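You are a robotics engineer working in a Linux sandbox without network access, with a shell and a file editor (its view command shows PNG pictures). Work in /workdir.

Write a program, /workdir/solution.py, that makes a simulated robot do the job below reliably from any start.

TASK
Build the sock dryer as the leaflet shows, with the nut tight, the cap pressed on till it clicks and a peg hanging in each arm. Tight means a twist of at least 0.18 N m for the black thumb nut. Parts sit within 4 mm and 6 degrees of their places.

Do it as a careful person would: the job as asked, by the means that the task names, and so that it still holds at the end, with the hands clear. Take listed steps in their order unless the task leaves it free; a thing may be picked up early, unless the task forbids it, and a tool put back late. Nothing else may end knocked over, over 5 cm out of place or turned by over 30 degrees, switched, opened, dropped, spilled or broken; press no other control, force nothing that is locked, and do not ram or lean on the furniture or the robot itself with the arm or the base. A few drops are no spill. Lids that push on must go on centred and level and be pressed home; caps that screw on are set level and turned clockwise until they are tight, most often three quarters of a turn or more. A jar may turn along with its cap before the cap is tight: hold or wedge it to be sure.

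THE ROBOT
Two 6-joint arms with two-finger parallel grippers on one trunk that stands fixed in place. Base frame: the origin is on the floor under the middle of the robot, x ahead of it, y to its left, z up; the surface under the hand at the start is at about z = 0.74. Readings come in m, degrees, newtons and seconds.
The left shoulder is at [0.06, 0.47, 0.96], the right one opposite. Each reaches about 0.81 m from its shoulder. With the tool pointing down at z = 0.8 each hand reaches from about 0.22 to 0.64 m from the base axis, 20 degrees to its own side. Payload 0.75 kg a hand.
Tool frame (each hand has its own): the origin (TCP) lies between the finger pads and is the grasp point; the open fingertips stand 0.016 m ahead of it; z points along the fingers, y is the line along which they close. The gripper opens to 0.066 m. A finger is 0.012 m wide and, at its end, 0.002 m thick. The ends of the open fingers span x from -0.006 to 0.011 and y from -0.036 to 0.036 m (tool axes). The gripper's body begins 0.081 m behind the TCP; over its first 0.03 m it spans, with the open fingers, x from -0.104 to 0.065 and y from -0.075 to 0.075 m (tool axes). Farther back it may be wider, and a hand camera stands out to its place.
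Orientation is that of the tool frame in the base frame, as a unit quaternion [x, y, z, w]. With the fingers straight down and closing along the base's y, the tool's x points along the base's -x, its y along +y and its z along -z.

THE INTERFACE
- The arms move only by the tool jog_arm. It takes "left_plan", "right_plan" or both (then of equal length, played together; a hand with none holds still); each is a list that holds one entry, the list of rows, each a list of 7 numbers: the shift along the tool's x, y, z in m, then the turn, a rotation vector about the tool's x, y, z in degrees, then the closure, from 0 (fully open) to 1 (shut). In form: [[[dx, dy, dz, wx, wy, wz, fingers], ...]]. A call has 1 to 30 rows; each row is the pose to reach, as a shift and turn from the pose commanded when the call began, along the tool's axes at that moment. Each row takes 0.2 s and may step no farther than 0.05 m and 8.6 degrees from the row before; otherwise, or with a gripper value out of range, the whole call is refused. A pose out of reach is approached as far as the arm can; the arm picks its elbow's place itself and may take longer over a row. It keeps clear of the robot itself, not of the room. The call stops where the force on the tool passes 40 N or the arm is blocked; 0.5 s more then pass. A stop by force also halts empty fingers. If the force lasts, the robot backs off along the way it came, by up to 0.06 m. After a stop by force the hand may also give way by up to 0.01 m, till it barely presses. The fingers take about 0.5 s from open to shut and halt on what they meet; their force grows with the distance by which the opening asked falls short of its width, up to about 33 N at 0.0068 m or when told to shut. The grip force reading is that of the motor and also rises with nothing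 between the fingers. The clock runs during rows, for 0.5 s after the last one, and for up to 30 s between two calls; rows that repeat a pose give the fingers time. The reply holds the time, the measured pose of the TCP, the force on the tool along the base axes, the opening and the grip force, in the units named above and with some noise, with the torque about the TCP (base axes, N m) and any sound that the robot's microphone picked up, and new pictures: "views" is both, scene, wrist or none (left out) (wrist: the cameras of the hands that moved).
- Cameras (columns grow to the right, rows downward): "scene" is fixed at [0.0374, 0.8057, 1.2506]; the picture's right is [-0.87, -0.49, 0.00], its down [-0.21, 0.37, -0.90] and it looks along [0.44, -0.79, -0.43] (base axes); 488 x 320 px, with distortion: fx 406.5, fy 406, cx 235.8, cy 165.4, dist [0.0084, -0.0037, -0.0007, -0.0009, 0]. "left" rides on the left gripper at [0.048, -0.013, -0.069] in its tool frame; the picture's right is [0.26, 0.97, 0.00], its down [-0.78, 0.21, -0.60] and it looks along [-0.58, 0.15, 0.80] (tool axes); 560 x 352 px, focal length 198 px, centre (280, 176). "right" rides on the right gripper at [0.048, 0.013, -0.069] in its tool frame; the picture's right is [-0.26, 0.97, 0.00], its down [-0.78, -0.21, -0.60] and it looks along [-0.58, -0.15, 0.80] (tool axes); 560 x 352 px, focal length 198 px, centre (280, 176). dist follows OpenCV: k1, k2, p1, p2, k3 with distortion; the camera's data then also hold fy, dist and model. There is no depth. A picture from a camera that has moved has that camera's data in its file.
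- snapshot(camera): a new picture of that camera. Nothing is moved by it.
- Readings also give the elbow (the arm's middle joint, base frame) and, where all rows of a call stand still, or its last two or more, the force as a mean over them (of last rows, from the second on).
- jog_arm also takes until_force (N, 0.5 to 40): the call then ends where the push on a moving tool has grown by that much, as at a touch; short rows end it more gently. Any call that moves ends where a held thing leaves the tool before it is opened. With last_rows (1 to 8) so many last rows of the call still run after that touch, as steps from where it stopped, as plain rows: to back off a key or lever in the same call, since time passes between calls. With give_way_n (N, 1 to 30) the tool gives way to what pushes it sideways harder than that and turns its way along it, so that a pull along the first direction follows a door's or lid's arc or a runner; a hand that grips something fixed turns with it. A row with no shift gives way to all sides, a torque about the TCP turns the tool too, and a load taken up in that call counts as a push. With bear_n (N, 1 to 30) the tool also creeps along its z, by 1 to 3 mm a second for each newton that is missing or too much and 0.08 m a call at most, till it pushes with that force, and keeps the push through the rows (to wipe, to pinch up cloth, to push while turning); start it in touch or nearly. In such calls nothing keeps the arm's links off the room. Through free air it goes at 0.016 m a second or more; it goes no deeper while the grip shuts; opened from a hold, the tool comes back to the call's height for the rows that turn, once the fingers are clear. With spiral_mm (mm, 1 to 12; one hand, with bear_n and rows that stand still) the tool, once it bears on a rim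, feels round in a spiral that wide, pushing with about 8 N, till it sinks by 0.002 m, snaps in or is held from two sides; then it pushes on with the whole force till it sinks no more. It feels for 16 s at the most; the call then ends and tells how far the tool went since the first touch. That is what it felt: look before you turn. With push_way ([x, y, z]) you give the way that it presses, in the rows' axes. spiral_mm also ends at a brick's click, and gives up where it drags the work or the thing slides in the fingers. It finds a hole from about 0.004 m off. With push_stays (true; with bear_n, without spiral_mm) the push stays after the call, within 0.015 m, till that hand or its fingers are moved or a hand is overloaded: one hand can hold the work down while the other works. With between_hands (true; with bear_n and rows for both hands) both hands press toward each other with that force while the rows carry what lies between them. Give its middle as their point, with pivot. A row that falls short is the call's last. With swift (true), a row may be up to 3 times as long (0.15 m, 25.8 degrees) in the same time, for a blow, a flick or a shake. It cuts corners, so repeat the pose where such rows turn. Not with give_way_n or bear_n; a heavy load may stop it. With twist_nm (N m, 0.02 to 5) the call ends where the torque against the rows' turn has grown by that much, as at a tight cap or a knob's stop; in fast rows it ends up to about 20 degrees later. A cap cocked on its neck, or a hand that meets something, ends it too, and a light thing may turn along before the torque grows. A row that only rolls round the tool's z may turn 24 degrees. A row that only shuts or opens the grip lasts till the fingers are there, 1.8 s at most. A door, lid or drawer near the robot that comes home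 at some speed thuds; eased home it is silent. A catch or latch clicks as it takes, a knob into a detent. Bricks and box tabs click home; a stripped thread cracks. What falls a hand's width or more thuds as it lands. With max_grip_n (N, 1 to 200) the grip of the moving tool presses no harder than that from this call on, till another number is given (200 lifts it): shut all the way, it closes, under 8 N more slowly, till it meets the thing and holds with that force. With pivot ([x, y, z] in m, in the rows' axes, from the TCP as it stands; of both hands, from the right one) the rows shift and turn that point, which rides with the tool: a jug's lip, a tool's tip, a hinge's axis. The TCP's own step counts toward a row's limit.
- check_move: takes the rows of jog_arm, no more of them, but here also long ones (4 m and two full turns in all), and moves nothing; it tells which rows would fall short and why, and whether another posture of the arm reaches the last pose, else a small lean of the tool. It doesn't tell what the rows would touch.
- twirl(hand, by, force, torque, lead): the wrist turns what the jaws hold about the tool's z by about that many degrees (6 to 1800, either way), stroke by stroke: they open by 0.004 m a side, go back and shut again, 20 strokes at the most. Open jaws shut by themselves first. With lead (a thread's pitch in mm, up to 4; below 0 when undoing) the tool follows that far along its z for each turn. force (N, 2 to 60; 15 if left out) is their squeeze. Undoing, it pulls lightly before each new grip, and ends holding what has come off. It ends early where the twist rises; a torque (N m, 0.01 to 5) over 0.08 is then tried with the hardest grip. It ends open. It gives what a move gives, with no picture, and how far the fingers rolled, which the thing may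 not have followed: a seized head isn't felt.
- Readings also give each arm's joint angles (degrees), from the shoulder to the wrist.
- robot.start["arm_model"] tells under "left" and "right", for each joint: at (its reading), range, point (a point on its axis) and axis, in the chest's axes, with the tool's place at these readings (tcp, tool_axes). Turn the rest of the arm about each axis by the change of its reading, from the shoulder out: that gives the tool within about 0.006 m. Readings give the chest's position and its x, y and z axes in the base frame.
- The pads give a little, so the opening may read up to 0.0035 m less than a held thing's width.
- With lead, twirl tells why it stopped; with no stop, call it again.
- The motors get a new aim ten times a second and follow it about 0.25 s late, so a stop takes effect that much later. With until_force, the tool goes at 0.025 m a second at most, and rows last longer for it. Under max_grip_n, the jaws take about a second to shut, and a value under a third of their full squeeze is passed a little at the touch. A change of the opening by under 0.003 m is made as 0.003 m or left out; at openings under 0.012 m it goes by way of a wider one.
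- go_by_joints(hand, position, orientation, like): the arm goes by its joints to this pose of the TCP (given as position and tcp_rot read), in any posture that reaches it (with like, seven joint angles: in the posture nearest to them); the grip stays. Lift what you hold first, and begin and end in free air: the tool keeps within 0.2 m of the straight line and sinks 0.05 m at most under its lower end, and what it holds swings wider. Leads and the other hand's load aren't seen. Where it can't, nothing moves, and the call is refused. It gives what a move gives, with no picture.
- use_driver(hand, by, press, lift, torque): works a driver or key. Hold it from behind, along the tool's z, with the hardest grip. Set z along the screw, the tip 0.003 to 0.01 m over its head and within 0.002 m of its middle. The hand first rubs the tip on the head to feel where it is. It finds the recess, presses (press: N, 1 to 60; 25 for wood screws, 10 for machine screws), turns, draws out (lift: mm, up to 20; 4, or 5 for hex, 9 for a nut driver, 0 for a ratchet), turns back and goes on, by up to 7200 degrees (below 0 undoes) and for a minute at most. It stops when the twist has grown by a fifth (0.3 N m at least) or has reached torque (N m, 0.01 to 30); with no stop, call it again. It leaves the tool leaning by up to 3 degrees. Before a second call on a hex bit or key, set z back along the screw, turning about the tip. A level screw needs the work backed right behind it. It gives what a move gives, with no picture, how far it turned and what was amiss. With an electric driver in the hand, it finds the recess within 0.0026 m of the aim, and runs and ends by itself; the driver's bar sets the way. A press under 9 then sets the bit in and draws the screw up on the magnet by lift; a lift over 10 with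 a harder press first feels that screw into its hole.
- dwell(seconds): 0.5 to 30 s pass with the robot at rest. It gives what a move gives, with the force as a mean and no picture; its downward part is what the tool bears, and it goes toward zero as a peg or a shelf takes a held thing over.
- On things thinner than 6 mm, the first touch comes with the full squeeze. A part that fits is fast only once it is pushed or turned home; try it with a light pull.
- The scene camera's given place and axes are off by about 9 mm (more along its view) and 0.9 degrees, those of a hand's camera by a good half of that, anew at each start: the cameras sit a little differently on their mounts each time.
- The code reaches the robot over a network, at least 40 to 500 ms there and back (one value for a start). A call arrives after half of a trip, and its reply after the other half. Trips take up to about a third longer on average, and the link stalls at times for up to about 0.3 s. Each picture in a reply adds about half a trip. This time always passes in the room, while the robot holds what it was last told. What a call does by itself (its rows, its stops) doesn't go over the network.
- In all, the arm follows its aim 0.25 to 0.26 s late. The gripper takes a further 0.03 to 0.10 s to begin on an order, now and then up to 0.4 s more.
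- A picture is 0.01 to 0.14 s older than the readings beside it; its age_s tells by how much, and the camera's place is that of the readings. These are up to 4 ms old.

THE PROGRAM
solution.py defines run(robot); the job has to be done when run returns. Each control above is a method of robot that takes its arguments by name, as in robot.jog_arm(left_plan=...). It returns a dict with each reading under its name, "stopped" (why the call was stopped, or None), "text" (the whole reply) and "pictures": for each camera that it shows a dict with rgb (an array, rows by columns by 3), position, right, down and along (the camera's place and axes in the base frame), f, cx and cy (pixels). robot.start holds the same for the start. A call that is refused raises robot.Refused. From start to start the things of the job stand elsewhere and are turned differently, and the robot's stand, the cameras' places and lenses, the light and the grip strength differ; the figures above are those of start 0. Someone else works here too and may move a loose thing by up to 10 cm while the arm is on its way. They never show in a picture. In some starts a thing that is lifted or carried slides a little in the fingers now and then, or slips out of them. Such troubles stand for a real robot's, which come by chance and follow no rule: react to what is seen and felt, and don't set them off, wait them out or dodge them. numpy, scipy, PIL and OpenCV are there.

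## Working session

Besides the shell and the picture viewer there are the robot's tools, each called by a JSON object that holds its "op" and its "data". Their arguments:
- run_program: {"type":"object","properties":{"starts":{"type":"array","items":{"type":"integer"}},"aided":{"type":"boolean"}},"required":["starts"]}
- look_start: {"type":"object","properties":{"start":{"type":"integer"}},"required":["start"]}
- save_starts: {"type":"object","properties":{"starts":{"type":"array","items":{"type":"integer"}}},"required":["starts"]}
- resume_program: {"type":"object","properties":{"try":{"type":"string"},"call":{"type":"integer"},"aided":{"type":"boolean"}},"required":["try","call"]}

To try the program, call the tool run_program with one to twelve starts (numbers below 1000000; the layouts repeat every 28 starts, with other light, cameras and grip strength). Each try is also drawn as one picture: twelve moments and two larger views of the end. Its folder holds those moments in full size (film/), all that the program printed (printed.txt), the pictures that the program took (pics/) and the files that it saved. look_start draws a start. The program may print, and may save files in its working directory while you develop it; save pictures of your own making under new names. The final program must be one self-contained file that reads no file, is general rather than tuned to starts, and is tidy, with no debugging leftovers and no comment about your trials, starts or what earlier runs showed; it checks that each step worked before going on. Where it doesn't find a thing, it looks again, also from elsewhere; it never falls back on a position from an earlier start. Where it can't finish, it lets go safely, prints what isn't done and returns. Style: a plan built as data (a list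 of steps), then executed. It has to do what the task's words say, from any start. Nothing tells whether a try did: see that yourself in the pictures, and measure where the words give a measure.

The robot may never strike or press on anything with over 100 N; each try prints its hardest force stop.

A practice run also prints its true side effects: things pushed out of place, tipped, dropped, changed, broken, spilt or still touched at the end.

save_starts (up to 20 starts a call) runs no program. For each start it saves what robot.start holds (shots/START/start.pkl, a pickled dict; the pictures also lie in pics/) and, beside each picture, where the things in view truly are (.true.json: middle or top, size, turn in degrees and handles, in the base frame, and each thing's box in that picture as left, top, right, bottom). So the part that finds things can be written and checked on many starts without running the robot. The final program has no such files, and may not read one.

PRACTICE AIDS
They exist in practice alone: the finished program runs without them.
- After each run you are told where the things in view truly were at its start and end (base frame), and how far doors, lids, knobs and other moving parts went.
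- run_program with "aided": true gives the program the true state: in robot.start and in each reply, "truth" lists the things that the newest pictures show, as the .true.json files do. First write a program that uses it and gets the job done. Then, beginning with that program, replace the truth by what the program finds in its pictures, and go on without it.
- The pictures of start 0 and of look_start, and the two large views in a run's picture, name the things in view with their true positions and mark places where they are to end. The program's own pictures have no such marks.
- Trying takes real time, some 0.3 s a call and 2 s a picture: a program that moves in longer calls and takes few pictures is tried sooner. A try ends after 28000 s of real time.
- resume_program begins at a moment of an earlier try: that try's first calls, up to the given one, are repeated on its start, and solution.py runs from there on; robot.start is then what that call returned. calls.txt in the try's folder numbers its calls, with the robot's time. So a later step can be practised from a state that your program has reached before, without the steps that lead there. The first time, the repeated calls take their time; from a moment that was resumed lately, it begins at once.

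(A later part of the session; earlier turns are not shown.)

```bash
cd /workdir && cat src/f_search.py src/g_plan.py
```

```text
# ---------------------------------------------------------------- finding parts

VOXEL = 0.002
RANDOM = np.random.default_rng(0)
LOOSE = np.r_[np.full(3, 0.003), np.full(3, 8 * DEG)]
# How parts may lie, as turns about their own x and y, and which poses look nearly alike.
LIES = dict(arm=[(0, 0), (0, 10), (180, 0), (90, 0), (-90, 0)], sleeve=[(0, 0), (90, 0)], peg=[(0, 0), (100, 0), (180, 0)])
TWINS = dict(arm=at(z=0.0096) @ turn(0, np.array([90, 180, 270]) * DEG) @ at(z=-0.0096), hub=turn(2, np.array([15, 30, 45]) * DEG))


def ground(points):
    """The height of table, board, rails or base under points given in the board's frame."""
    x, y = points[..., 0], points[..., 1]
    rails = (abs(abs(x - 0.0421) - 0.026) < 0.004) & (abs(y - 0.29) < 0.135)
    return np.where(rails, 0.7696, np.where(np.hypot(x, y) < BASE_RADIUS, BASE_TOP, np.where(over_board(x, y) > 0, BOARD, TABLE)))


class Volume:
    """How much each place over a stretch of the table has a colour in all the pictures that show it."""

    def __init__(self, pictures, colour, layout, low, high):
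        self.layout, self.low, self.count = layout, low, ((high - low) / VOXEL).astype(int)
        total, weight = np.zeros((2, *self.count[::-1]), np.float32)
        x, y = np.meshgrid(*[low[k] + VOXEL * np.arange(self.count[k]) for k in (0, 1)])
        for picture in pictures:
            camera = inv(layout) @ picture.T
            K = np.array([[picture.f, 0, picture.centre[0]], [0, picture.f, picture.centre[1]], [0, 0, 1]]) @ inv(camera)[:3]
            near = 0.04 / ((x - camera[0, 3]) ** 2 + (y - camera[1, 3]) ** 2 + (BOARD - camera[2, 3]) ** 2)
            near = (near * (K[2, 0] * x + K[2, 1] * y + K[2, 2] * BOARD + K[2, 3] > 0.03)).astype(np.float32)
            layers = np.dstack([picture.colour(colour) * picture.view, picture.view])
            for k in range(self.count[2]):
                plane = np.c_[K[:, :2] * VOXEL, K @ [*low[:2], low[2] + k * VOXEL, 1]]
                seen = cv2.warpPerspective(layers, plane, self.count[:2], flags=cv2.WARP_INVERSE_MAP | cv2.INTER_LINEAR)
                total[k] += seen[..., 0] * near
                weight[k] += seen[..., 1] * near
        self.values = (total / (weight + 0.25)).T.copy()

    def cells(self, points):
        return tuple(np.moveaxis(np.clip((points - self.low) / VOXEL + 0.5, 0, self.count - 1).astype(np.int32), -1, 0))

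    def erase(self, thing, fading=0.8):
        for shift in np.array(grid(*[[-0.002, 0, 0.002]] * 3)).T:
            self.values[self.cells(carry(inv(self.layout), thing.points()) + shift)] *= fading

    def guesses(self, kind, count):
        """Poses at which a part rests on the ground, lies within the colour and has none around it."""
        shape = SHAPES[kind]
        share = 1 + 3 * abs(shape.skin[:, 5]) * (kind == 'sleeve')
        skin = RANDOM.choice(shape.skin, min(80, len(share)), replace=False, p=share / share.sum())
        core, halo = skin[:, :3] - 0.001 * skin[:, 3:], skin[:, :3] + 0.006 * skin[:, 3:]
        halo = halo[depth_in(shape.solids, halo).max(1) < -0.004]
        feet = np.r_[RANDOM.permutation(shape.corners)[:40], skin[:30, :3]]

        def gap(T):
            points = carry(T, feet)
            return (points[..., 2] - ground(points)).min(-1)

        def merit(T):
            lit = 0.15 + np.maximum(T[..., 2, :3] @ skin[:, 3:].T, 0)
            return np.average(self.values[self.cells(carry(T, core))], -1, lit) - 0.7 * self.values[self.cells(carry(T, halo))].mean(-1)

        salient = np.maximum(self.values - 0.8 * uniform_filter(self.values, (45, 45, 1)), 0)[..., 4:] ** 3
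        spots = np.unravel_index(np.searchsorted(np.cumsum(salient, dtype=float), RANDOM.random(12000) * salient.sum(dtype=float)), salient.shape)
        lies = RANDOM.choice(LIES.get(kind, [(0, 0)]), 12000) * DEG
        T = turn(2, RANDOM.uniform(0, 2 * np.pi, 12000)) @ turn(0, lies[:, 0]) @ turn(1, lies[:, 1])
        T[:, :3, 3] = self.low + VOXEL * np.transpose(spots) - (T[:, :3, :3] @ RANDOM.choice(core, 12000)[..., None])[..., 0]
        T[:, 2, 3] -= gap(T)
        marks = core[:6] if kind == 'arm' else np.zeros((1, 3))
        for keep, size in zip((300, 300, 200, 200, 100, 100, 60, 60, 60, 60), np.geomspace(1, 0.25, 10)):
            T = T[distinct(T, merit(T), marks, keep, 0.006)]
            steps = RANDOM.normal(size=(len(T), 16, 6)) * LOOSE * size * (np.arange(16) > 0)[:, None]
            steps[..., 3:5] *= RANDOM.random((len(T), 16, 1)) < 0.5
            T = T[:, None] @ pose(steps)
            T = T[np.arange(len(T)), (merit(T) - 15 * np.maximum(abs(gap(T)) - 0.002, 0)).argmax(1)]
        T = T[distinct(T, merit(T), marks, count, 0.012)]
        return self.layout @ T[merit(T) > max(0.08, 0.4 * merit(T).max())]


def distinct(poses, merits, marks, count, gap):
    """The best poses that differ by a gap at the marks."""
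    order = np.argsort(-merits)[:3000]
    places, kept = carry(poses[order], marks), []
    while len(order) and len(kept) < count:
        kept.append(order[0])
        others = norm(places - places[0]).mean(1) > gap
        order, places = order[others], places[others]
    return kept


def best_views(pictures, thing, count):
    """The pictures that show a thing largest."""
    points = carry(thing.T, thing.shape.corners[::3])
    size = [(picture.lookup(picture.view, uv) * (depth > 0)).mean() / norm(picture.T[:3, 3] - thing.T[:3, 3])
            for picture in pictures for uv, depth in [picture.project(points)]]
    return [pictures[i] for i in np.argsort(size)[::-1][:count] if size[i] > 1]


def likeness(thing, pictures, blinds):
    """The share of a thing's upper faces that shows in its colour."""
    skin, found = thing.skin(), []
    for picture in pictures:
        facing = (skin[:, 5] > 0.5) & ((skin[:, 3:] * unit(picture.T[:3, 3] - skin[:, :3])).sum(1) > 0.2)
        points = skin[facing, :3][picture.shows(skin[facing, :3], [thing, *blinds])]
        found += list(picture.lookup(picture.colour(thing.shape.colour), picture.project(points)[0]))
    return np.sum(found) / (len(found) + 3)


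def refine(thing, pictures, blinds, rounds=((3, 2, 1.5), (1.5, 1, 1))):
    """Fits a thing's edges to the pictures and rates how well it is seen."""
    for widths in rounds:
        share, edges = fit(pictures, [thing], {thing: widths[0] * LOOSE}, widths, None, blinds=blinds)[thing]
    thing.rating = share * edges / (edges + 10) * ramp(likeness(thing, pictures, blinds), -0.2, 0.7)
    return thing


def best_twin(thing, pictures, blinds):
    while thing.rating > 0.45:
        best = max((refine(Thing(thing.kind, thing.T @ twin), pictures, blinds) for twin in TWINS.get(thing.kind, [EYE])), key=lambda twin: twin.rating)
        if best.rating < thing.rating + 0.015:
            break
        thing = best
    return thing


def search(kind, pictures, volume, known, count):
    """Up to so many parts of a kind that the pictures show besides the known things."""
    found, patience = [], 3
    while len(found) < count and patience:
        rated, patience = [], patience - 1
        for T in volume.guesses(kind, 3 + 2 * (count - len(found))):
            views = best_views(pictures, Thing(kind, T), 5)
            rated.append(best_twin(refine(Thing(kind, T), views, known + found), views, known + found))
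        for thing in sorted(rated, key=lambda thing: -thing.rating):
            overlap = max((depth_in(other.solids(), thing.points()).max(1) > -0.002).mean() for other in known + found if other.kind != 'board')
            if thing.rating > 0.74 and overlap < 0.25 and len(found) < count:
                found.append(thing)
                volume.erase(thing)
                patience = 3
            elif thing.rating < 0.5:
                volume.erase(thing, 0.98)
    return found


# ---------------------------------------------------------------- planning

PAD = np.array([0.005, 0, 0.011])
ROUND = turn(2, np.arange(0, 360, 10) * DEG)
EITHER_WAY = np.r_[ROUND, ROUND @ turn(0, np.pi)]
SYMMETRY = dict(dish=ROUND, sleeve=EITHER_WAY, hub=ROUND[::6], arm=ROUND[:1], disc=EITHER_WAY, nut=ROUND, cap=ROUND, peg=ROUND[::18])
HANDOVER_COST = 3
ALOFT = at(z=2)


def tool_at(place, heading, tilt, roll):
    """The tool with its pads at a place, tilted from straight down towards a heading (degrees)."""
    return place @ turn(2, heading * DEG) @ turn(1, -tilt * DEG) @ DOWN @ turn(2, roll * DEG) @ at(*-PAD)


@cache
def grasps(kind):
    """The ways to hold a part: the tool's pose in the part's frame, the width held, and a cost."""
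    def family(width, cost, xs, zs, headings, tilts, frame=EYE):
        x, z, heading, tilt, roll = grid(xs, zs, headings, tilts, [0, 180])
        return tool_at(at(x, 0, z) @ frame, heading, tilt, roll), np.full(len(x), width), cost(x, z, tilt) + 0 * x

    upper, every = np.arange(0, 91, 10), np.arange(0, 181, 10)
    if kind == 'arm':
        sets = [family(0.0092, lambda x, z, tilt: 12 * (x + 0.04) + abs(tilt) / 150, [-0.04, -0.02, 0, 0.015], [0.01], [0], np.arange(-165, 181, 15)),
                family(0.0129, lambda x, z, tilt: 10 * (x + 0.04) + abs(tilt) / 150, [-0.025, -0.005, 0.015], [0.0096], [0], np.arange(-60, 61, 15), turn(0, np.pi / 2)),
                family(0.0129, lambda x, z, tilt: 10 * (x + 0.04) + abs(tilt) / 150, [-0.025, -0.005, 0.015], [0.0096], [0], np.arange(-60, 61, 15), turn(0, -np.pi / 2)),
                family(0.0264, lambda x, z, tilt: 2, [RING], [0.011], [-135, -120, -105, -90, -75, -60, -45, 45, 60, 75, 90, 105, 120, 135, 180], np.arange(15, 76, 15))]
    elif kind == 'peg':
        sets = [family(0.022, lambda x, z, tilt: tilt / 200, [0], [0.025], np.arange(0, 180, 15), np.arange(0, 106, 15)),
                family(0.0072, lambda x, z, tilt: 0.5, [0], [0.004], [0], np.arange(60, 136, 15))]
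    else:
        width, heights, headings, tilts = dict(dish=(0.0254, [0.008, 0.014], [0], every), sleeve=(0.026, [-0.01, 0, 0.008, 0.014], [0], upper),
                                               hub=(0.058, [0, 0.006], [0, 15, 30, 45], every), disc=(0.0542, [0.002, 0.004, 0.006], [0], upper),
                                               nut=(0.0312, [0.003, 0.005], [0], every), cap=(0.018, [-0.003, 0.001], [0], every))[kind]
        sets = [family(width, lambda x, z, tilt: 30 * abs(z) + tilt / 200, [0], heights, headings, tilts)]
    tools, widths, costs = map(np.concatenate, zip(*sets))
    part = Space(EYE, [Thing(kind, ALOFT).points()])
    clear = [part.hand_gap(ALOFT @ tool, width + 0.006) > 0.001 and part.hand_gap(ALOFT @ tool @ at(z=-0.015), opening(width)) > 0.002
             for tool, width in zip(tools, widths)]
    return tools[clear], widths[clear], costs[clear]


def cheapest(bounds, price):
    """The cheapest choice, given what each costs at least and a function that gives a choice's cost and result."""
    best = np.inf, None
    for index in zip(*np.unravel_index(np.argsort(bounds, axis=None), np.shape(bounds))):
        if not bounds[index] < best[0] - 0.1:
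            break
        best = min(best, price(*index), key=lambda choice: choice[0])
    return best


def ease(arm, tools):
    """The better posture for each tool pose, and how awkward it is."""
    q = np.nan_to_num(arm.postures(tools))
    margin = (np.minimum(q - LOW, HIGH - q) * [1, 4, 1, 1, 1, 1]).min(-1)
    cost = (2 * ramp(q[..., 2], 55 * DEG, 22 * DEG) ** 2 + 2 * ramp(abs(q[..., 4]), 28 * DEG, 8 * DEG) + ramp(margin, 25 * DEG, 5 * DEG)
            + 0.1 * abs(q[..., 3]) + 0.03 * abs(q[..., 5]))
    cost = np.where((margin > 5 * DEG) & (q[..., 2] > 22 * DEG) & (abs(q[..., 4]) > 8 * DEG), cost, np.inf)
    return np.where((cost[0] <= cost[1])[..., None], q[0], q[1]), cost.min(0)


def opening(width):
    return min(width + 0.016, OPEN)


def backed(tool, distance=0.05):
    """The tool drawn back from a grasp, along its fingers and a little upwards."""
    return tool @ at(*distance * unit(np.array([0.3 * tool[2, 0], 0, -1])))


class Space:
    """Obstacles as points over the table."""

    def __init__(self, layout, points):
        self.to_board, self.points = inv(layout), np.concatenate(points).astype(np.float32)
        self.tall = self.points[self.points[:, 2] > 0.8][::3]

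    def hand_gap(self, tool, width, load=None):
        """How far a hand, and its load (kind, pose in the hand), stay from the obstacles."""
        local = carry(inv(tool).astype(np.float32), self.points)
        local = local[(abs(local - np.float32([-0.01, 0, -0.07])) < np.float32([0.14, 0.14, 0.2])).all(1)]
        gaps = [PALM.distance(local) - 0.003, FINGER.distance(np.c_[local[:, 0], abs(local[:, 1]) - width / 2, local[:, 2]])]
        tips = FINGER.corners + [0, width / 2, 0]
        corners = [tips, tips * [1, -1, 1], PALM.corners * 1.03]
        if load:
            gaps.append(SHAPES[load[0]].distance(carry(inv(load[1]), local)))
            corners.append(carry(load[1], SHAPES[load[0]].corners))
        corners = carry(self.to_board @ tool, np.concatenate(corners))
        return min(*gaps, (corners[:, 2] - np.where(over_board(*corners.T[:2]) > -0.004, BOARD, TABLE)).min())

    def gap(self, arm, path, width, load=None, enough=0.0):
        """The least gap of hand and forearm along a path; ends early under enough."""
        least = ROOM
        for _, fore, tool in zip(*arm.frames(path)):
            local = carry(inv(fore), self.tall)
            local[:, 0] -= np.clip(local[:, 0], 0, FOREARM)
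            least = min(least, self.hand_gap(tool, width, load), norm(local).min(initial=1) - 0.05)
            if least < enough:
                break
        return least

    def stroke(self, arm, q, tools, width, load=None):
        """What it costs to take the tool from a posture through some poses (inf: it can't be done)."""
        line = [arm.tool(q)]
        for T in tools:
            line += list(blend(line[-1], T, int(apart(line[-1], T)[0] / 0.015) + 1))
        if self.hand_gap(line[0], width) < 0.001 or (path := arm.trace(np.array(line), q)) is None:
            return np.inf
        strain = max(0, ease(arm, np.array(line))[1].max() - ease(arm, line[0])[1])
        gap = self.gap(arm, path, width, load, 0.001) if strain < np.inf else 0
        return strain + 1.5 * ramp(gap, 0.007, 0.001) ** 2 if gap >= 0.001 else np.inf

    def route(self, arm, goal):
        """Postures that lead the arm to a goal, clear of everything."""
        load = arm.held and (arm.held.kind, arm.in_hand)
        ends = [min(self.gap(arm, q[None], arm.width, load, -1) - 0.002, 0.02) for q in (arm.q, goal)]

        @cache
        def free(a, b):
            path = arm.between([stops[a], stops[b]], 0.015)
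            tools = arm.tool(path)
            if tools[:, 0, 3].min() < min(0.2, tools[0, 0, 3], tools[-1, 0, 3]) - 0.005:
                return False
            near = [ends[k] + 0.25 * np.maximum(apart(tools, arm.tool(stops[k]))[0] - 0.03, 0) for k in (0, 1)]
            needs = np.minimum(np.minimum(*near), 0.02)
            return all(self.gap(arm, path[i:i + 1], arm.width, load) >= needs[i] for i in RANDOM.permutation(len(path)))

        stops = [arm.q, goal] + [q - [0, lift, 0, 0, 0, 0] for q in (arm.q, goal) for lift in (8 * DEG, 20 * DEG)]
        for spread in np.linspace(0.1, 0.7, 60):
            q = arm.q + (goal - arm.q) * RANDOM.random() + RANDOM.normal(size=6) * spread * [0.6, 0.5, 0.7, 1, 1, 1] - [0, 0.2, 0, 0, 0, 0]
            stops.append(np.clip(q, LOW + [0.1, 0.1, 0.4, 0.1, 0.1, 0.1], HIGH - 0.1))
        lengths = norm((np.array(stops)[:, None] - stops) * [1, 1, 1, 0.4, 0.4, 0.2]) + 0.1
        while True:
            before, way = dijkstra(lengths, indices=0, return_predecessors=True)[1], [1]
            while way[-1] > 0:
                way.append(before[way[-1]])
            if way[-1] < 0:
                raise Setback(f'no free way for the {arm.side} arm')
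            blocked = next((pair for pair in zip(way, way[1:]) if not free(*sorted(pair))), None)
            if not blocked:
                return [stops[i] for i in way[-2::-1]]
            lengths[blocked] = lengths[blocked[::-1]] = np.inf


class Reach:
    """For each grasp, the best way for an arm to meet a part at one of some poses and to lift it by a height."""

    def __init__(self, space, arm, holds, poses, lift):
        self.space, self.arm, self.holds, self.lift = space, arm, holds, lift
        self.tools = poses[None] @ holds[0][:, None]
        self.q, self.costs = ease(arm, self.tools)
        self.bounds = self.costs.min(1)
        self.best = cache(lambda k: cheapest(self.costs[k], lambda s: self.price(k, s)))

    def price(self, k, s):
        q, tool, width = self.q[k, s], self.tools[k, s], self.holds[1][k]
        cost = self.costs[k, s] + self.space.stroke(self.arm, q, [backed(tool)], opening(width))
        if cost < np.inf:
            cost += self.space.stroke(self.arm, q, [at(z=self.lift) @ tool], width + 0.008)
        return cost, q


def hand_points(tool, width):
    return np.concatenate([carry(tool, PALM.skin[::2, :3])] + [Thing('finger', tool @ side @ at(0, width / 2), FINGER).points() for side in (EYE, MIRROR)])


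def passing_cost(first, first_width, second, second_width):
    """How well two hands get along on one part (inf: they would touch)."""
    gap = ROOM
    for a, a_width, b, b_width in ((first, first_width, second, second_width), (second, second_width, first, first_width)):
        if gap > 0.003:
            space = Space(EYE, [hand_points(ALOFT @ a, a_width)])
            gap = min(gap, *[space.hand_gap(ALOFT @ b @ at(z=-back), width) for back, width in ((0, b_width), (0, opening(b_width)), (0.025, opening(b_width)))])
    return HANDOVER_COST + 1.5 * ramp(gap, 0.012, 0.003) + ramp(first[:3, 2] @ second[:3, 2], 0, 0.8) if gap > 0.003 else np.inf


class Chooser:
    """Chooses the hands and grasps that bring a part from where it is to one of some goal poses."""

    def __init__(self, space, arms, kind, goals, lift):
        self.space, self.arms, self.kind, self.holds = space, arms, kind, grasps(kind)
        self.goals, self.lift = goals, lift
        self.ends = {arm: Reach(space, arm, self.holds, goals, lift) for arm in arms}
        self.turns = SYMMETRY[kind][::max(1, len(SYMMETRY[kind]) // 12)]

    def end(self, arm, k):
        return self.ends[arm].best(k)[0] + self.holds[2][k]

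    def onward(self, arm, grasp, width, passes):
        """Cost and choice of the other hand's grasp, for a part to be passed on once or twice."""
        tools, widths, costs = self.holds
        tools = self.turns[None] @ tools[:, None]
        facing = HANDOVER_COST + ramp(tools[..., :3, 2] @ grasp[:3, 2], 0, 0.8)
        facing[norm(tools[..., :3, 3] - 0.02 * tools[..., :3, 2] - grasp[:3, 3] + 0.02 * grasp[:3, 2]) < 0.03] = np.inf
        if passes == 1:
            rest, bounds = lambda k, s: self.end(arm.other, k), (self.ends[arm.other].bounds + costs)[:, None]
        else:
            rest = lambda k, s: self.onward(arm.other, tools[k, s], widths[k], 1)[0] + costs[k] / 2
            bounds = costs[:, None] / 2 + HANDOVER_COST + self.least_end(arm) + 0.5

        def price(k, s):
            if passes == 1 and rest(k, s) == np.inf:
                return np.inf, None
            cost = passing_cost(grasp, width, tools[k, s], widths[k])
            return cost + (rest(k, s) if cost < np.inf else 0), (tools[k, s], widths[k])
        return cheapest(facing + bounds, price)

    @cache
    def least_end(self, arm):
        return cheapest(self.ends[arm].bounds + self.holds[2], lambda k: (self.end(arm, k), k))[0]

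    def from_table(self, parts):
        """The part to take, the arm, its posture at the grasp, and the width to hold."""
        starts = [(part, arm, Reach(self.space, arm, self.holds, part.T @ SYMMETRY[self.kind], 0.05)) for part in parts for arm in self.arms]
        tools, widths, costs = self.holds
        bounds = [[reach.bounds + rest for rest in (self.ends[arm].bounds + costs, costs / 2 + HANDOVER_COST + self.least_end(arm.other) + 0.5,
                                                    costs / 2 + 2 * HANDOVER_COST + self.least_end(arm) + 1)] for _, arm, reach in starts]

        def price(i, passes, k):
            part, arm, reach = starts[i]
            cost, q = reach.best(k)
            if cost < np.inf:
                cost += self.onward(arm, tools[k], widths[k], passes)[0] + costs[k] / 2 if passes else self.end(arm, k)
            return cost, (part, arm, q, widths[k], passes)
        return cheapest(np.array(bounds), price)

    def from_hand(self, arm):
        """Cost and posture for putting the held part in place with the present grasp."""
        holds = inv(arm.in_hand)[None], [arm.grip]
        return Reach(self.space, arm, holds, self.goals, self.lift).best(0)


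def meeting(space, giver, grasp, width):
    """Postures at which one hand offers its part and the other takes it with a grasp."""
    poses = at(*RANDOM.uniform([0.3, -0.12, 0.9], [0.44, 0.12, 1.1], (3000, 3)).T)
    poses[:, :3, :3] = Rotation.random(3000, random_state=RANDOM).as_matrix()
    (first, first_cost), (second, second_cost) = ease(giver, poses @ inv(giver.in_hand)), ease(giver.other, poses @ grasp)

    def price(i):
        cost = first_cost[i] + second_cost[i]
        for arm, q, wide in ((giver, first[i], giver.grip), (giver.other, second[i], width)):
            if min(space.gap(arm, q[None], OPEN, arm.held and (arm.held.kind, arm.in_hand)), arm.tool(q)[0, 3] - 0.2) < 0.02:
                return np.inf, None
            cost += space.stroke(arm, q, [arm.tool(q) @ at(z=-0.06)], opening(wide))
        forearms = [carry(arm.frames(q)[1], np.linspace([0, 0, 0], [FOREARM, 0, 0], 8)) for arm, q in ((giver, first[i]), (giver.other, second[i]))]
        return cost if norm(forearms[0][:, None] - forearms[1]).min() > 0.16 else np.inf, (first[i], second[i])
    return cheapest(first_cost + second_cost + 3 * (poses[:, 2, 3] - 0.9), price)[1]


def viewpoint(space, arm, spot, blinds, distance, elevation, unlike=()):
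    """A posture from which the arm's camera sees a spot well, from another side than the given places."""
    count = 6000
    heading, rise = RANDOM.uniform(0, 2 * np.pi, count), elevation * DEG + RANDOM.normal(size=count) * 12 * DEG
    away = distance * RANDOM.uniform(0.9, 2.2, count)
    aim = turn(2, RANDOM.uniform(0, 2 * np.pi, count)) @ turn(1, RANDOM.uniform(-25, 25, count) * DEG) @ turn(0, RANDOM.uniform(-29, -22, count) * DEG)
    cameras = at(*spot) @ turn(2, heading) @ turn(1, -rise - np.pi / 2) @ at(z=-away) @ aim
    q, cost = ease(arm, cameras @ inv(arm.mount))
    cost = 0.5 * cost + 1.5 * away / distance + abs(rise - elevation * DEG) * 1.5 + 0.1 * abs(q - arm.q).sum(1)
    for place in unlike:
        cost += 2 * (unit(cameras[:, :3, 3] - spot) @ unit(place - spot)) ** 2

    def price(i):
        if arm.tool(q[i])[0, 3] < 0.2 or space.gap(arm, q[i:i + 1], OPEN) < 0.02:
            return np.inf, None
        return cost[i] + 4 * hidden(spot + ring(0.012, 0.003, 8), cameras[i, :3, 3], blinds, 0).mean(), q[i]
    return cheapest(cost, price)[1]
```

```bash
cd /workdir && cat src/h_work.py src/i_build.py dev.py mk.py s1.py s2.py s3.py s4.py s5.py sh.py ck.py
```

```text
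# ---------------------------------------------------------------- the workplace

COUNTS = dict(dish=1, hub=1, disc=1, arm=6, sleeve=2, nut=1, cap=1, peg=6)
HOME = (0.30, 0.35, 1.06, 0, 0, 0)
# Poses to look from, for the left hand: place, heading, tilt and roll. The right hand mirrors them.
OVERVIEWS = [(0.33, 0.27, 1.06, 0, 0, 0), (0.40, 0.16, 1.06, -40, 10, 0), (0.42, 0.36, 1.06, -80, 25, 0),
             (0.50, 0.25, 1.06, -20, 20, -150), (0.42, 0.2, 1.06, 60, 10, 0)]
# Places on the board to look at from near by, for each hand.
PATCHES = dict(left=[(-0.13, 0.22), (-0.13, 0.42), (0.02, 0.45), (0.03, 0.3), (0.15, 0.35), (0.15, 0.2), (0.02, 0.17), (-0.05, 0.33)],
               right=[(-0.12, -0.12), (-0.13, -0.35), (0.0, -0.38), (0.13, -0.38), (0.13, -0.2), (0.0, -0.18)])


def keep_outs():
    """Walls before the leaflet and before the things at the table's end, in the board's frame."""
    y, z = grid(np.arange(-0.6, -0.03, 0.012), np.arange(0, 0.26, 0.012))
    x, h = grid(np.arange(-0.22, 0.5, 0.012), np.arange(0, 0.16, 0.012))
    return np.r_[np.c_[0.16 + 0.25 * z + 0.2 * np.maximum(y + 0.15, 0), y, TABLE + z], np.c_[x, 0.62 + 0.2 * h, TABLE + h]]


class Workplace:
    """What is known of the table, and the means to look at it and to get about."""

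    def __init__(self, robot):
        self.robot = robot
        self.arms = left, right = Arm(robot, 'left'), Arm(robot, 'right')
        left.other, right.other = right, left
        self.layout, self.fixed, self.loose, self.placed = None, [], [], []

    def things(self):
        return self.fixed + self.placed + self.loose

    def space(self, arm=None):
        """The obstacles; for an arm that moves now, the other arm is one too."""
        points = [thing.points() for thing in self.things()] + [carry(self.layout, keep_outs())]
        return Space(self.layout, points + ([arm.other.points()] if arm else []))

    def travel(self, arm, q):
        if q is None:
            raise Setback(f'the {arm.side} arm has no place to go')
        if not arm.follow(self.space(arm).route(arm, q) if self.layout is not None else [q]):
            raise Setback(f'the {arm.side} arm was stopped on its way')

    def posture(self, arm, x, y, z, heading, tilt, roll):
        q, cost = ease(arm, tool_at(at(x, y * arm.way, z), heading * arm.way, tilt, roll * arm.way))
        return q if cost < np.inf else None

    def park(self, arm):
        home = self.posture(arm, *HOME)
        if abs(arm.q - home).max() > 8 * DEG:
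            self.travel(arm, home)

    def snap(self, *arms):
        arms[0].call('dwell', seconds=0.5)
        return [Picture(arm, self.robot.snapshot(camera=arm.side)['pictures'][arm.side]) for arm in arms]

    def sight(self, pictures, free=None, blinds=()):
        """Fits new pictures to what stands fast, and the free things to the pictures."""
        free = free or {}
        marks = [thing for thing in self.things() if thing not in free]
        fit(pictures, marks, widths=(2, 1.5, 1), play=2 * CAMERA_PLAY, blinds=[*free, *blinds])
        if free:
            fit(pictures, [*marks, *free], free, widths=(4, 3, 2, 1.5), blinds=blinds)
            shares = fit(pictures, [*marks, *free], free, widths=(1.5, 1, 1), blinds=blinds)
            for thing in free:
                thing.rating, thing.seen = shares[thing]
        calibrate(pictures)

    def view(self, arm, spot, distance=0.17, elevation=65, unlike=()):
        """A picture of a spot."""
        self.travel(arm, viewpoint(self.space(arm), arm, spot, self.things() + arm.other.hand(), distance, elevation, unlike))
        return self.snap(arm)[0]

    def survey(self):
        """Finds the board, calibrates both arms on it and finds the parts."""
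        pictures = []
        for arm in self.arms:
            arm.follow([arm.q - [0, 2 * max(0.01, 1.06 - arm.tool()[2, 3]), 0, 0, 0, 0]])
        for arm in self.arms:
            self.park(arm)
        for arm in self.arms:
            for view in OVERVIEWS:
                self.travel(arm, self.posture(arm, *view))
                pictures += self.snap(arm)
            self.park(arm)
        self.layout = find_board(pictures)
        align(pictures, self.layout, 40)
        self.fixed = [Thing('board', self.layout), Thing('mast', self.layout)]
        self.loose = [Thing('peg', self.layout @ at(0.0755, -0.175 - 0.047 * k, 0.789) @ turn(2, np.pi / 2)) for k in range(6)]
        for arm in self.arms:
            for spot in carry(self.layout, np.array([(x, y, 0.77) for x, y in PATCHES[arm.side]])):
                pictures.append(self.view(arm, spot, 0.19, 70, [pictures[-1].T[:3, 3]]))
            self.park(arm)
        align(pictures, self.layout, 7)
        for _ in range(2):
            self.gather(pictures, COUNTS)
            fit(pictures, self.things(), {thing: LOOSE for thing in self.loose}, widths=(1.5, 1, 1), play=2 * CAMERA_PLAY)
            self.relearn(pictures)

    def relearn(self, pictures):
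        for picture in pictures:
            picture.arm.sightings.clear()
            fit([picture], self.things(), widths=(1, 1), play=3 * CAMERA_PLAY)
        calibrate(pictures)

    def missing(self, kind):
        return COUNTS[kind] - sum(thing and thing.kind == kind or 0 for thing in self.things() + [arm.held for arm in self.arms])

    def gather(self, pictures, kinds):
        """Searches the pictures for the parts that are missing."""
        for picture in pictures:
            picture.view = picture.clear(self.things())
        volume = cache(lambda colour: Volume(pictures, colour, self.layout, np.array([-0.25, -0.55, TABLE - 0.002]), np.array([0.32, 0.6, 0.81])))
        for kind in kinds:
            if self.missing(kind):
                for thing in self.things()[1:]:
                    volume(SHAPES[kind].colour).erase(thing)
                self.loose += search(kind, pictures, volume(SHAPES[kind].colour), self.things(), self.missing(kind))


# ---------------------------------------------------------------- handling parts

class Builder(Workplace):

    def resting(self, part):
        return spread(part, at(*part.T[:3, 3]), (3, 3, 0.7), (1.2, 1.2, 5))

    def gripped(self, arm):
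        arm.held.T = arm.tool() @ arm.in_hand
        return spread(arm.held, arm.tool() @ at(*PAD), (2, 0.7, 2), (1.5, 5, 1.5))

    def grip(self, arm, part, width, force):
        arm.fingers(0, force)
        if not -0.005 < arm.width - width < 0.003:
            arm.fingers(opening(width))
            arm.glide(backed(arm.tool()))
            raise Setback(f'the {part.kind} is not between the fingers')
        arm.held, arm.grip, arm.gripped_width = part, width, arm.width

    def pick(self, part, arm, q, width):
        grasp = inv(part.T) @ arm.tool(q)
        self.travel(arm, arm.trace(blend(arm.tool(q), backed(arm.tool(q)), 5), q)[-1])
        arm.fingers(OPEN)
        picture, = self.snap(arm)
        self.sight([picture], {part: self.resting(part)})
        if part.rating < 0.6:
            raise Setback(f'the {part.kind} is not where it was')
        tool = arm.tool() @ inv(picture.tool()) @ part.T @ grasp
        arm.fingers(opening(width))
        arm.settle(backed(tool, 0.028), 0.002, 2)
        arm.settle(tool, 0.0015, 2)
        arm.in_hand = inv(picture.tool() @ inv(arm.tool(picture.q)) @ arm.tool()) @ part.T
        arm.in_hand[1, 3] = inv(grasp)[1, 3]
        self.grip(arm, part, width, 25)
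        self.loose.remove(part)
        arm.glide(at(z=0.05) @ arm.tool())

    def inspect(self, holder, lookers, free=None):
        """Measures how the part sits in the hand."""
        pictures = self.snap(*lookers)
        self.sight(pictures, {holder.held: self.gripped(holder), **(free or {})})
        holder.in_hand = inv(holder.tool()) @ holder.held.T
        return pictures

    def hand_over(self, giver, grasp, width):
        taker, part = giver.other, giver.held
        offer, take = meeting(self.space(), giver, grasp, width)
        self.park(taker)
        self.travel(giver, offer)
        self.travel(taker, taker.trace(blend(taker.tool(take), taker.tool(take) @ at(z=-0.05), 5), take)[-1])
        taker.fingers(OPEN)
        picture = self.inspect(giver, [taker, giver])[0]
        slip = taker.tool() @ inv(picture.tool())
        taker.fingers(opening(width))
        taker.settle(slip @ part.T @ grasp @ at(z=-0.028), 0.002, 2)
        taker.settle(slip @ part.T @ grasp, 0.0012, 3)
        taker.in_hand = inv(taker.tool()) @ slip @ part.T
        taker.in_hand[1, 3] = inv(grasp)[1, 3]
        self.grip(taker, part, width, 25)
        giver.fingers(opening(giver.grip))
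        giver.held = None
        giver.glide(giver.tool() @ at(z=-0.05))
        self.park(giver)

    def bring(self, kind, goals, lift):
        """Gets a part into a hand that can put it at one of the goals. Gives the arm and its posture there."""
        parts = [thing for thing in self.loose if thing.kind == kind]
        chooser = Chooser(self.space(), self.arms, kind, goals, lift)
        cost, choice = chooser.from_table(parts)
        if not choice:
            raise Setback(f'no grasp brings the {kind} to its place')
        part, arm, q, width, passes = choice
        self.park(arm.other)
        self.pick(part, arm, q, width)
        self.inspect(arm, [arm])
        for left in range(passes, 0, -1):
            self.hand_over(arm, *Chooser(self.space(), self.arms, kind, goals, lift).onward(arm, inv(arm.in_hand), arm.grip, left)[1])
            arm = arm.other
            self.inspect(arm, [arm])
        return arm, Chooser(self.space(), self.arms, kind, goals, lift).from_hand(arm)[1]

    def hover(self, arm, q, lift, spot, free=None):
        """Holds the part over its place, with the other hand watching. Gives the part's pose at its place."""
        goal = arm.tool(q) @ arm.in_hand
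        self.travel(arm, arm.trace(blend(arm.tool(q), at(z=lift) @ arm.tool(q), 12), q)[-1])
        space = self.space(arm.other)
        space = Space(self.layout, [space.points, hand_points(arm.tool(q), OPEN), hand_points(backed(arm.tool(q)), OPEN)])
        self.travel(arm.other, viewpoint(space, arm.other, spot, self.things() + arm.hand(), 0.11, 20, [arm.camera(arm.q)[:3, 3]]))
        for _ in range(2):
            self.inspect(arm, [arm, arm.other], free)
            arm.settle(at(z=lift) @ goal @ inv(arm.in_hand), 0.0008)
        return goal

    def let_go(self, arm):
        part = arm.held
        arm.fingers(opening(arm.grip))
        arm.held = None
        self.placed.append(part)
        arm.glide(backed(arm.tool()))

    def stack(self, kind, height):
        goals = self.layout @ at(z=height) @ turn(2, 30 * DEG) @ SYMMETRY[kind]
        bottom = height + SHAPES[kind].corners[:, 2].min()
        lift = MAST_TOP + 0.012 - bottom
        arm, q = self.bring(kind, goals, lift)
        goal = self.hover(arm, q, lift, carry(self.layout, np.array([[0, 0, MAST_TOP + 0.005]]))[0])
        for z in [lift - 0.022, *np.arange(lift - 0.04, 0.005, -0.04), 0]:
            arm.glide(at(z=z) @ goal @ inv(arm.in_hand), step=0.005)
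            print('  down', round(z, 3), np.round(1000 * ((arm.tool() @ arm.in_hand)[:3, 3] - goal[:3, 3] - [0, 0, z]), 1), arm.reply[arm.side + '_contact_force'], arm.width)
            if (arm.tool() @ arm.in_hand)[2, 3] - goal[2, 3] - z > 0.008:
                raise Setback('stuck')
        part = arm.held
        part.T = goal
        self.let_go(arm)
        self.sight(self.snap(arm, arm.other), {part: spread(part, goal, (1, 1, 3), (1, 1, 3))})
        print('  placed', np.round(six(inv(goal) @ part.T) / [.001, .001, .001, DEG, DEG, DEG], 1), part.rating)


VERBOSE = True
import pickle, time, traceback, os, io, base64
np.set_printoptions(precision=3, suppress=True, linewidth=200)
class Rec:
    def __init__(s, robot, n0=0): s.r, s.start, s.Refused, s.log, s.n, s.t = robot, robot.start, robot.Refused, [], n0, 0
    def __getattr__(s, name):
        if name.startswith('__'): raise AttributeError(name)
        def f(**kw):
            r = getattr(s.r, name)(**kw); s.n += 1; s.t = r.get('time_s', s.t)
            s.log.append((name, kw, {k: ({c: {**p, 'rgb': cv2.imencode('.png', p['rgb'])[1]} for c, p in v.items()} if k == 'pictures' else v) for k, v in r.items()}))
            if r.get('stopped'): print('   STOP', s.n, name, r['stopped'])
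            for k in r:
                if 'sound' in k or 'reach' in k: print('   NOTE', s.n, k, r[k])
            return r
        return f
def fmt(T): return np.round(six(T) / [.001, .001, .001, DEG, DEG, DEG], 1)
def overlay(p, things, free, sc=2):
    im = cv2.resize(np.ascontiguousarray(p.rgb[..., ::-1]), None, fx=sc, fy=sc, interpolation=cv2.INTER_CUBIC)
    for t in things:
        for u in p.project(carry(t.T, p.outline(t, things)[:, :3]))[0]:
            cv2.circle(im, tuple(np.round((u + .5) * sc - .5).astype(int)), 1, (0, 0, 255) if t in free else (0, 255, 0), -1)
    return im
_sight = Workplace.sight
def sight(self, pictures, free=None, blinds=(), **kw):
    before = {t: t.T for t in free or {}}
    r = _sight(self, pictures, free, blinds, **kw)
    things = list(dict.fromkeys([*self.things(), *(free or {}), *blinds]))
    VERBOSE and print('   sight', self.robot.n, *[f'{t.kind} {t.rating:.2f}/{t.seen:.0f} {fmt(inv(T) @ t.T)}' for t, T in before.items()], *[f'{p.arm.side[0]} {1000 * apart(p.T, p.guess)[0]:.1f}' for p in pictures])
    cv2.imwrite(f'o{self.robot.n:04d}.jpg', np.hstack([overlay(p, things, free or {}) for p in pictures[:2]]), [cv2.IMWRITE_JPEG_QUALITY, 80])
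    return r
Workplace.sight = sight
_from_table = Chooser.from_table
def from_table(self, parts):
    t = time.time(); cost, c = _from_table(self, parts)
    if c: print(f'   plan {time.time() - t:.1f}s cost {cost:.1f}', c[1].side, 'passes', c[4], 'w', c[3], 'part', np.round(c[0].T[:3, 3], 3), 'pad', np.round(carry(inv(c[0].T) @ c[1].tool(c[2]), PAD[None])[0], 3), 'z', np.round(c[1].tool(c[2])[:3, 2], 2), 'q', np.round(c[2] / DEG))
    return cost, c
Chooser.from_table = from_table
class Pk(pickle.Pickler):
    def persistent_id(s, o):
        if isinstance(o, Rec): return ('robot',)
        if isinstance(o, Shape): return ('shape', next(k for k, v in SHAPES.items() if v is o))
        if isinstance(o, type) and globals().get(o.__name__) is o and o.__name__ in ('Builder', 'Arm', 'Thing'): return ('class', o.__name__)
def checkpoint(b, name):
    with open(f'ck_{name}.pkl', 'wb') as f: Pk(f).dump((b, b.robot.n))
    print('CK', name, 'call', b.robot.n, 't', round(b.robot.t), flush=True)
def restore(data, rec):
    u = pickle.Unpickler(io.BytesIO(data)); u.persistent_load = lambda i: rec if i[0] == 'robot' else SHAPES[i[1]] if i[0] == 'shape' else globals()[i[1]]
    b, rec.n = u.load()
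    return b
def run(robot):
    rec = Rec(robot)
    try:
        b = restore(base64.b64decode(RESUME), rec) if RESUME else Builder(rec)
        if RESUME: [a.read(robot.start) for a in b.arms]
        script(b)
    except Exception:
        print(traceback.format_exc(-3)[-900:])
    pickle.dump((rec.log, robot.start), open('log.pkl', 'wb'))
import sys,glob,base64
src=''.join(open(f).read() for f in sorted(glob.glob('src/[a-k]_*.py')))
res=base64.b64encode(open(sys.argv[2],'rb').read()).decode() if len(sys.argv)>2 else ''
open('solution.py','w').write(src+open('dev.py').read()+f'\nRESUME={res!r}\n'+open(sys.argv[1]).read())
compile(open('solution.py').read(),'solution.py','exec')
def script(b):
    if not RESUME: b.survey(); print([(t.kind,round(float(getattr(t,'rating',0)),2)) for t in b.loose[6:]]); checkpoint(b,'survey')
    for i,(k,z) in enumerate([('dish',.790),('sleeve',.832),('sleeve',.874),('hub',.9067)]):
        b.stack(k,z); checkpoint(b,f'{k}{i}')
def off(arm, goal): return fmt(inv(goal) @ arm.tool() @ arm.in_hand)
def script(b):
    hub = [t for t in b.placed if t.kind == 'hub'][0]
    for a in (30, 330, 90, 270, 150, 210)[len(b.placed) - 4:]:
        frame = hub.T @ turn(2, np.round(six(inv(hub.T) @ b.layout @ turn(2, a * DEG))[5] / (60 * DEG)) * 60 * DEG)
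        goal = frame @ at(SOCKET - TENON, 0, 0.0117 - 0.0031)
        arm, q = b.bring('arm', goal[None], 0.024)
        spot = carry(frame, np.array([[SOCKET, 0, 0.016]]))[0]
        b.hover(arm, q, 0.024, spot)
        checkpoint(b, f'hover{a}')
        for k in range(6):
            arm.settle(at(z=0.021) @ goal @ inv(arm.in_hand), 0.0008)
            print('  hover', off(arm, goal))
            arm.glide(at(z=0.011) @ goal @ inv(arm.in_hand), step=0.003)
            print('  down', off(arm, goal), arm.reply[arm.side + '_contact_force'], arm.width)
            if off(arm, goal)[2] < 15: break
            b.inspect(arm, [arm, arm.other])
        arm.glide(at(z=-0.002) @ goal @ inv(arm.in_hand), step=0.003)
        b.inspect(arm, [arm, arm.other])
        print('     seen', off(arm, goal))
        if off(arm, goal)[2] > 4: return
        part = arm.held
        b.let_go(arm)
        b.sight(b.snap(arm, arm.other), {part: spread(part, goal, (1, 1, 3), (3, 3, 3))})
        print('  placed', fmt(inv(goal) @ part.T))
        checkpoint(b, f'arm{a}')
def off(arm, goal): return fmt(inv(goal) @ arm.tool() @ arm.in_hand)
def height(arm, goal): return (arm.tool() @ arm.in_hand)[2, 3] - goal[2, 3]
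def lower(arm, goal, tries=14):
    stalls = 0
    for _ in range(tries):
        h = height(arm, goal)
        if h < 0.0015 or stalls > 3: break
        r = [0, 0.0015, 0.003, 0.004][stalls]
        z = max(h - 0.007, -0.004)
        a = np.arange(13 if r else 1) * 45 * DEG
        arm.glide(*(at(r * np.cos(a), r * np.sin(a), z) @ goal @ inv(arm.in_hand)), step=0.004)
        print('  low', r, round(z * 1000), off(arm, goal), arm.reply[arm.side + '_contact_force'], arm.width)
        stalls = stalls + 1 if h - height(arm, goal) < 0.002 else 0
def script(b):
    goals = b.layout @ at(z=.9327) @ EITHER_WAY
    arm, q = b.bring('disc', goals, 0.05)
    goal = b.hover(arm, q, 0.048, carry(b.layout, np.array([[0, 0, MAST_TOP + 0.002]]))[0])
    lower(arm, goal)
    b.inspect(arm, [arm, arm.other]); part = arm.held
    b.let_go(arm)
    b.sight(b.snap(arm, arm.other), {part: spread(part, goal, (1, 1, 3), (3, 3, 3))})
    print('  placed', fmt(inv(goal) @ part.T)); checkpoint(b, 'disc')
    goals = b.layout @ at(z=.949) @ ROUND
    arm, q = b.bring('nut', goals, 0.04)
    goal = b.hover(arm, q, 0.035, carry(b.layout, np.array([[0, 0, MAST_TOP + 0.002]]))[0])
    checkpoint(b, 'nuthover')
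    lower(arm, goal)
    b.inspect(arm, [arm, arm.other]); print(off(arm, goal))
    checkpoint(b, 'nut')
def jac(arm, q):
    T = links(q + np.r_[np.zeros((1, 6)), np.eye(6) * 1e-6], arm.shoulder)[2]
    d = six(inv(T[0]) @ T[1:]) / 1e-6
    return np.r_[T[0, :3, :3] @ d[:, :3].T, T[0, :3, :3] @ d[:, 3:].T]
def script(b):
    arm = b.arms[1]; part = arm.held; q0 = arm.q; D = []
    arm.follow([q0]); arm.fingers(OPEN); arm.held = None; b.placed.append(part)
    def look():
        P = b.snap(arm, arm.other)
        b.sight(P, {part: spread(part, at(*part.T[:3, 3]), (1, 1, 2), (1, 1, 1))})
        return [(t['centre'], t['yaw']) for t in b.robot.log[-2][2]['truth'] if 'nut' in t['name']]
    look()
    g0 = inv(at(*part.T[:3, 3])) @ arm.tool()
    A = np.arange(-15, 106, 5)
    def tools(A): return tool_at(at(*part.T[:3, 3]) @ at(z=0.002), A, 40, 0)
    arm.glide(backed(arm.tool())); b.travel(arm, ease(arm, backed(tools(40)))[0]); look(); arm.glide(tools(40)); arm.fingers(0.044)
    for k in range(45):
        arm.follow(arm.trace(tools(A[A >= 40 * (k == 0)])), step=0.045)
        arm.jog(np.array([EYE]), 1 - 0.026 / OPEN); w = arm.width; t0 = arm.reply['right_torque']
        done = arm.follow(arm.trace(tools(A[::-1])), step=0.045, twist_nm=0.15)
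        r = arm.reply
        if not done: print(r['text'][-300:]); break
        arm.jog(np.array([EYE]), 1 - 0.044 / OPEN)
        if k % 3 == 2: print(k, look(), part.T[:3, 3], w, r['right_width'], t0[2], r['right_torque'][2], r['right_contact_force'], round(b.robot.t))
    checkpoint(b, 'turned')
    arm.anchor(); arm.fingers(0); T = arm.tool(); ax = at(*part.T[:3, 3])
    for a in range(0, 60, 4):
        arm.glide(ax @ turn(2, -a * DEG) @ inv(ax) @ T); r = arm.reply
        print(a, fmt(arm.tool() @ inv(T))[5], r['right_torque'], r['right_contact_force'], arm.width, [(t['yaw']) for t in b.robot.snapshot(camera='right')['truth'] if 'nut' in t['name']])
VERBOSE=False
def jac(arm, q):
    T = links(q + np.r_[np.zeros((1, 6)), np.eye(6) * 1e-6], arm.shoulder)[2]
    d = six(inv(T[0]) @ T[1:]) / 1e-6
    return np.r_[T[0, :3, :3] @ d[:, :3].T, T[0, :3, :3] @ d[:, 3:].T]
def script(b):
    D = []; K = np.array([70, 200, 150, 35, 80, 10.])
    for arm, place, heading, tilt, roll in ((b.arms[0], (0.33, 0.06), -50, 35, 0), (b.arms[0], (0.33, 0.06), 10, 35, 0), (b.arms[1], (0.33, -0.14), 0, 40, 0)):
        b.park(arm.other)
        T = tool_at(at(*place, BOARD + 0.008), heading, tilt, roll)
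        b.travel(arm, ease(arm, at(z=.04) @ T)[0]); arm.fingers(0.001); arm.glide(at(z=-0.003) @ T); q0 = arm.q; T0 = arm.tool()
        for F in [(0, 0, -5), (0, 0, -10), (0, 0, -20), (0, 0, -30), (6, 0, -20), (-6, 0, -20), (0, 6, -20), (0, -6, -20), (0, 0, -20), (0, 0, -10), (0, 0, -5)]:
            F = np.array(F, float); M = np.cross(T0[:3, :3] @ [0.005, 0, 0.016], F)
            aim = q0 - SAG * arm.loads(q0) + jac(arm, q0).T @ np.r_[F, M] / K
            start = links(arm.command, arm.shoulder)[2]; rows = arm.between([arm.command, aim, aim, aim, aim], 0.01)[1:]; arm.command = aim
            if not arm.jog(inv(start) @ links(rows, arm.shoulder)[2]): arm.anchor(); continue
            r = arm.reply; f = r.get(arm.side + '_mean force', r[arm.side + '_contact_force'])
            print(F, f, r[arm.side + '_torque'], np.round(1000 * (arm.tool() - T0)[:3, 3], 1))
            D.append((aim + SAG * arm.loads(arm.q) - arm.q, -jac(arm, arm.q).T @ np.r_[f, r[arm.side + '_torque']]))
        arm.glide(at(z=.05) @ T)
    X, Y = map(np.array, zip(*D)); pickle.dump((X, Y), open('stiff.pkl', 'wb'))
    for j in range(6): c = np.polyfit(X[:, j], Y[:, j], 1); print(j, c, np.std(np.polyval(c, X[:, j]) - Y[:, j]).round(3), np.std(Y[:, j]).round(3))
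import sys,cv2,numpy as np,glob
run=glob.glob(f'runs/{sys.argv[1]}*')[0] if not sys.argv[1].startswith('runs') else sys.argv[1]
sc=0.7
ims=[]
for n in sys.argv[2:]:
    if n.startswith('s='): sc=float(n[2:]); continue
    im=cv2.imread(f'{run}/o{int(n):04d}.jpg')
    for k in range(im.shape[1]//1120):
        t=cv2.resize(im[:,k*1120:(k+1)*1120],None,fx=sc,fy=sc,interpolation=cv2.INTER_AREA); cv2.putText(t,n,(5,20),0,.7,(0,255,255),2); ims.append(t)
ims+=[0*ims[0]]*(len(ims)%2)
cv2.imwrite('v/a.png',np.vstack([np.hstack(ims[i:i+2]) for i in range(0,len(ims),2)]))
import glob,sys
for f in sorted(glob.glob('src/[a-k]_*.py')): exec(compile(open(f).read(),f,'exec'))
exec(open('dev.py').read())
class Fk:
    start=None; Refused=KeyError
def load(f): return restore(open(f,'rb').read(),Rec(Fk()))
```

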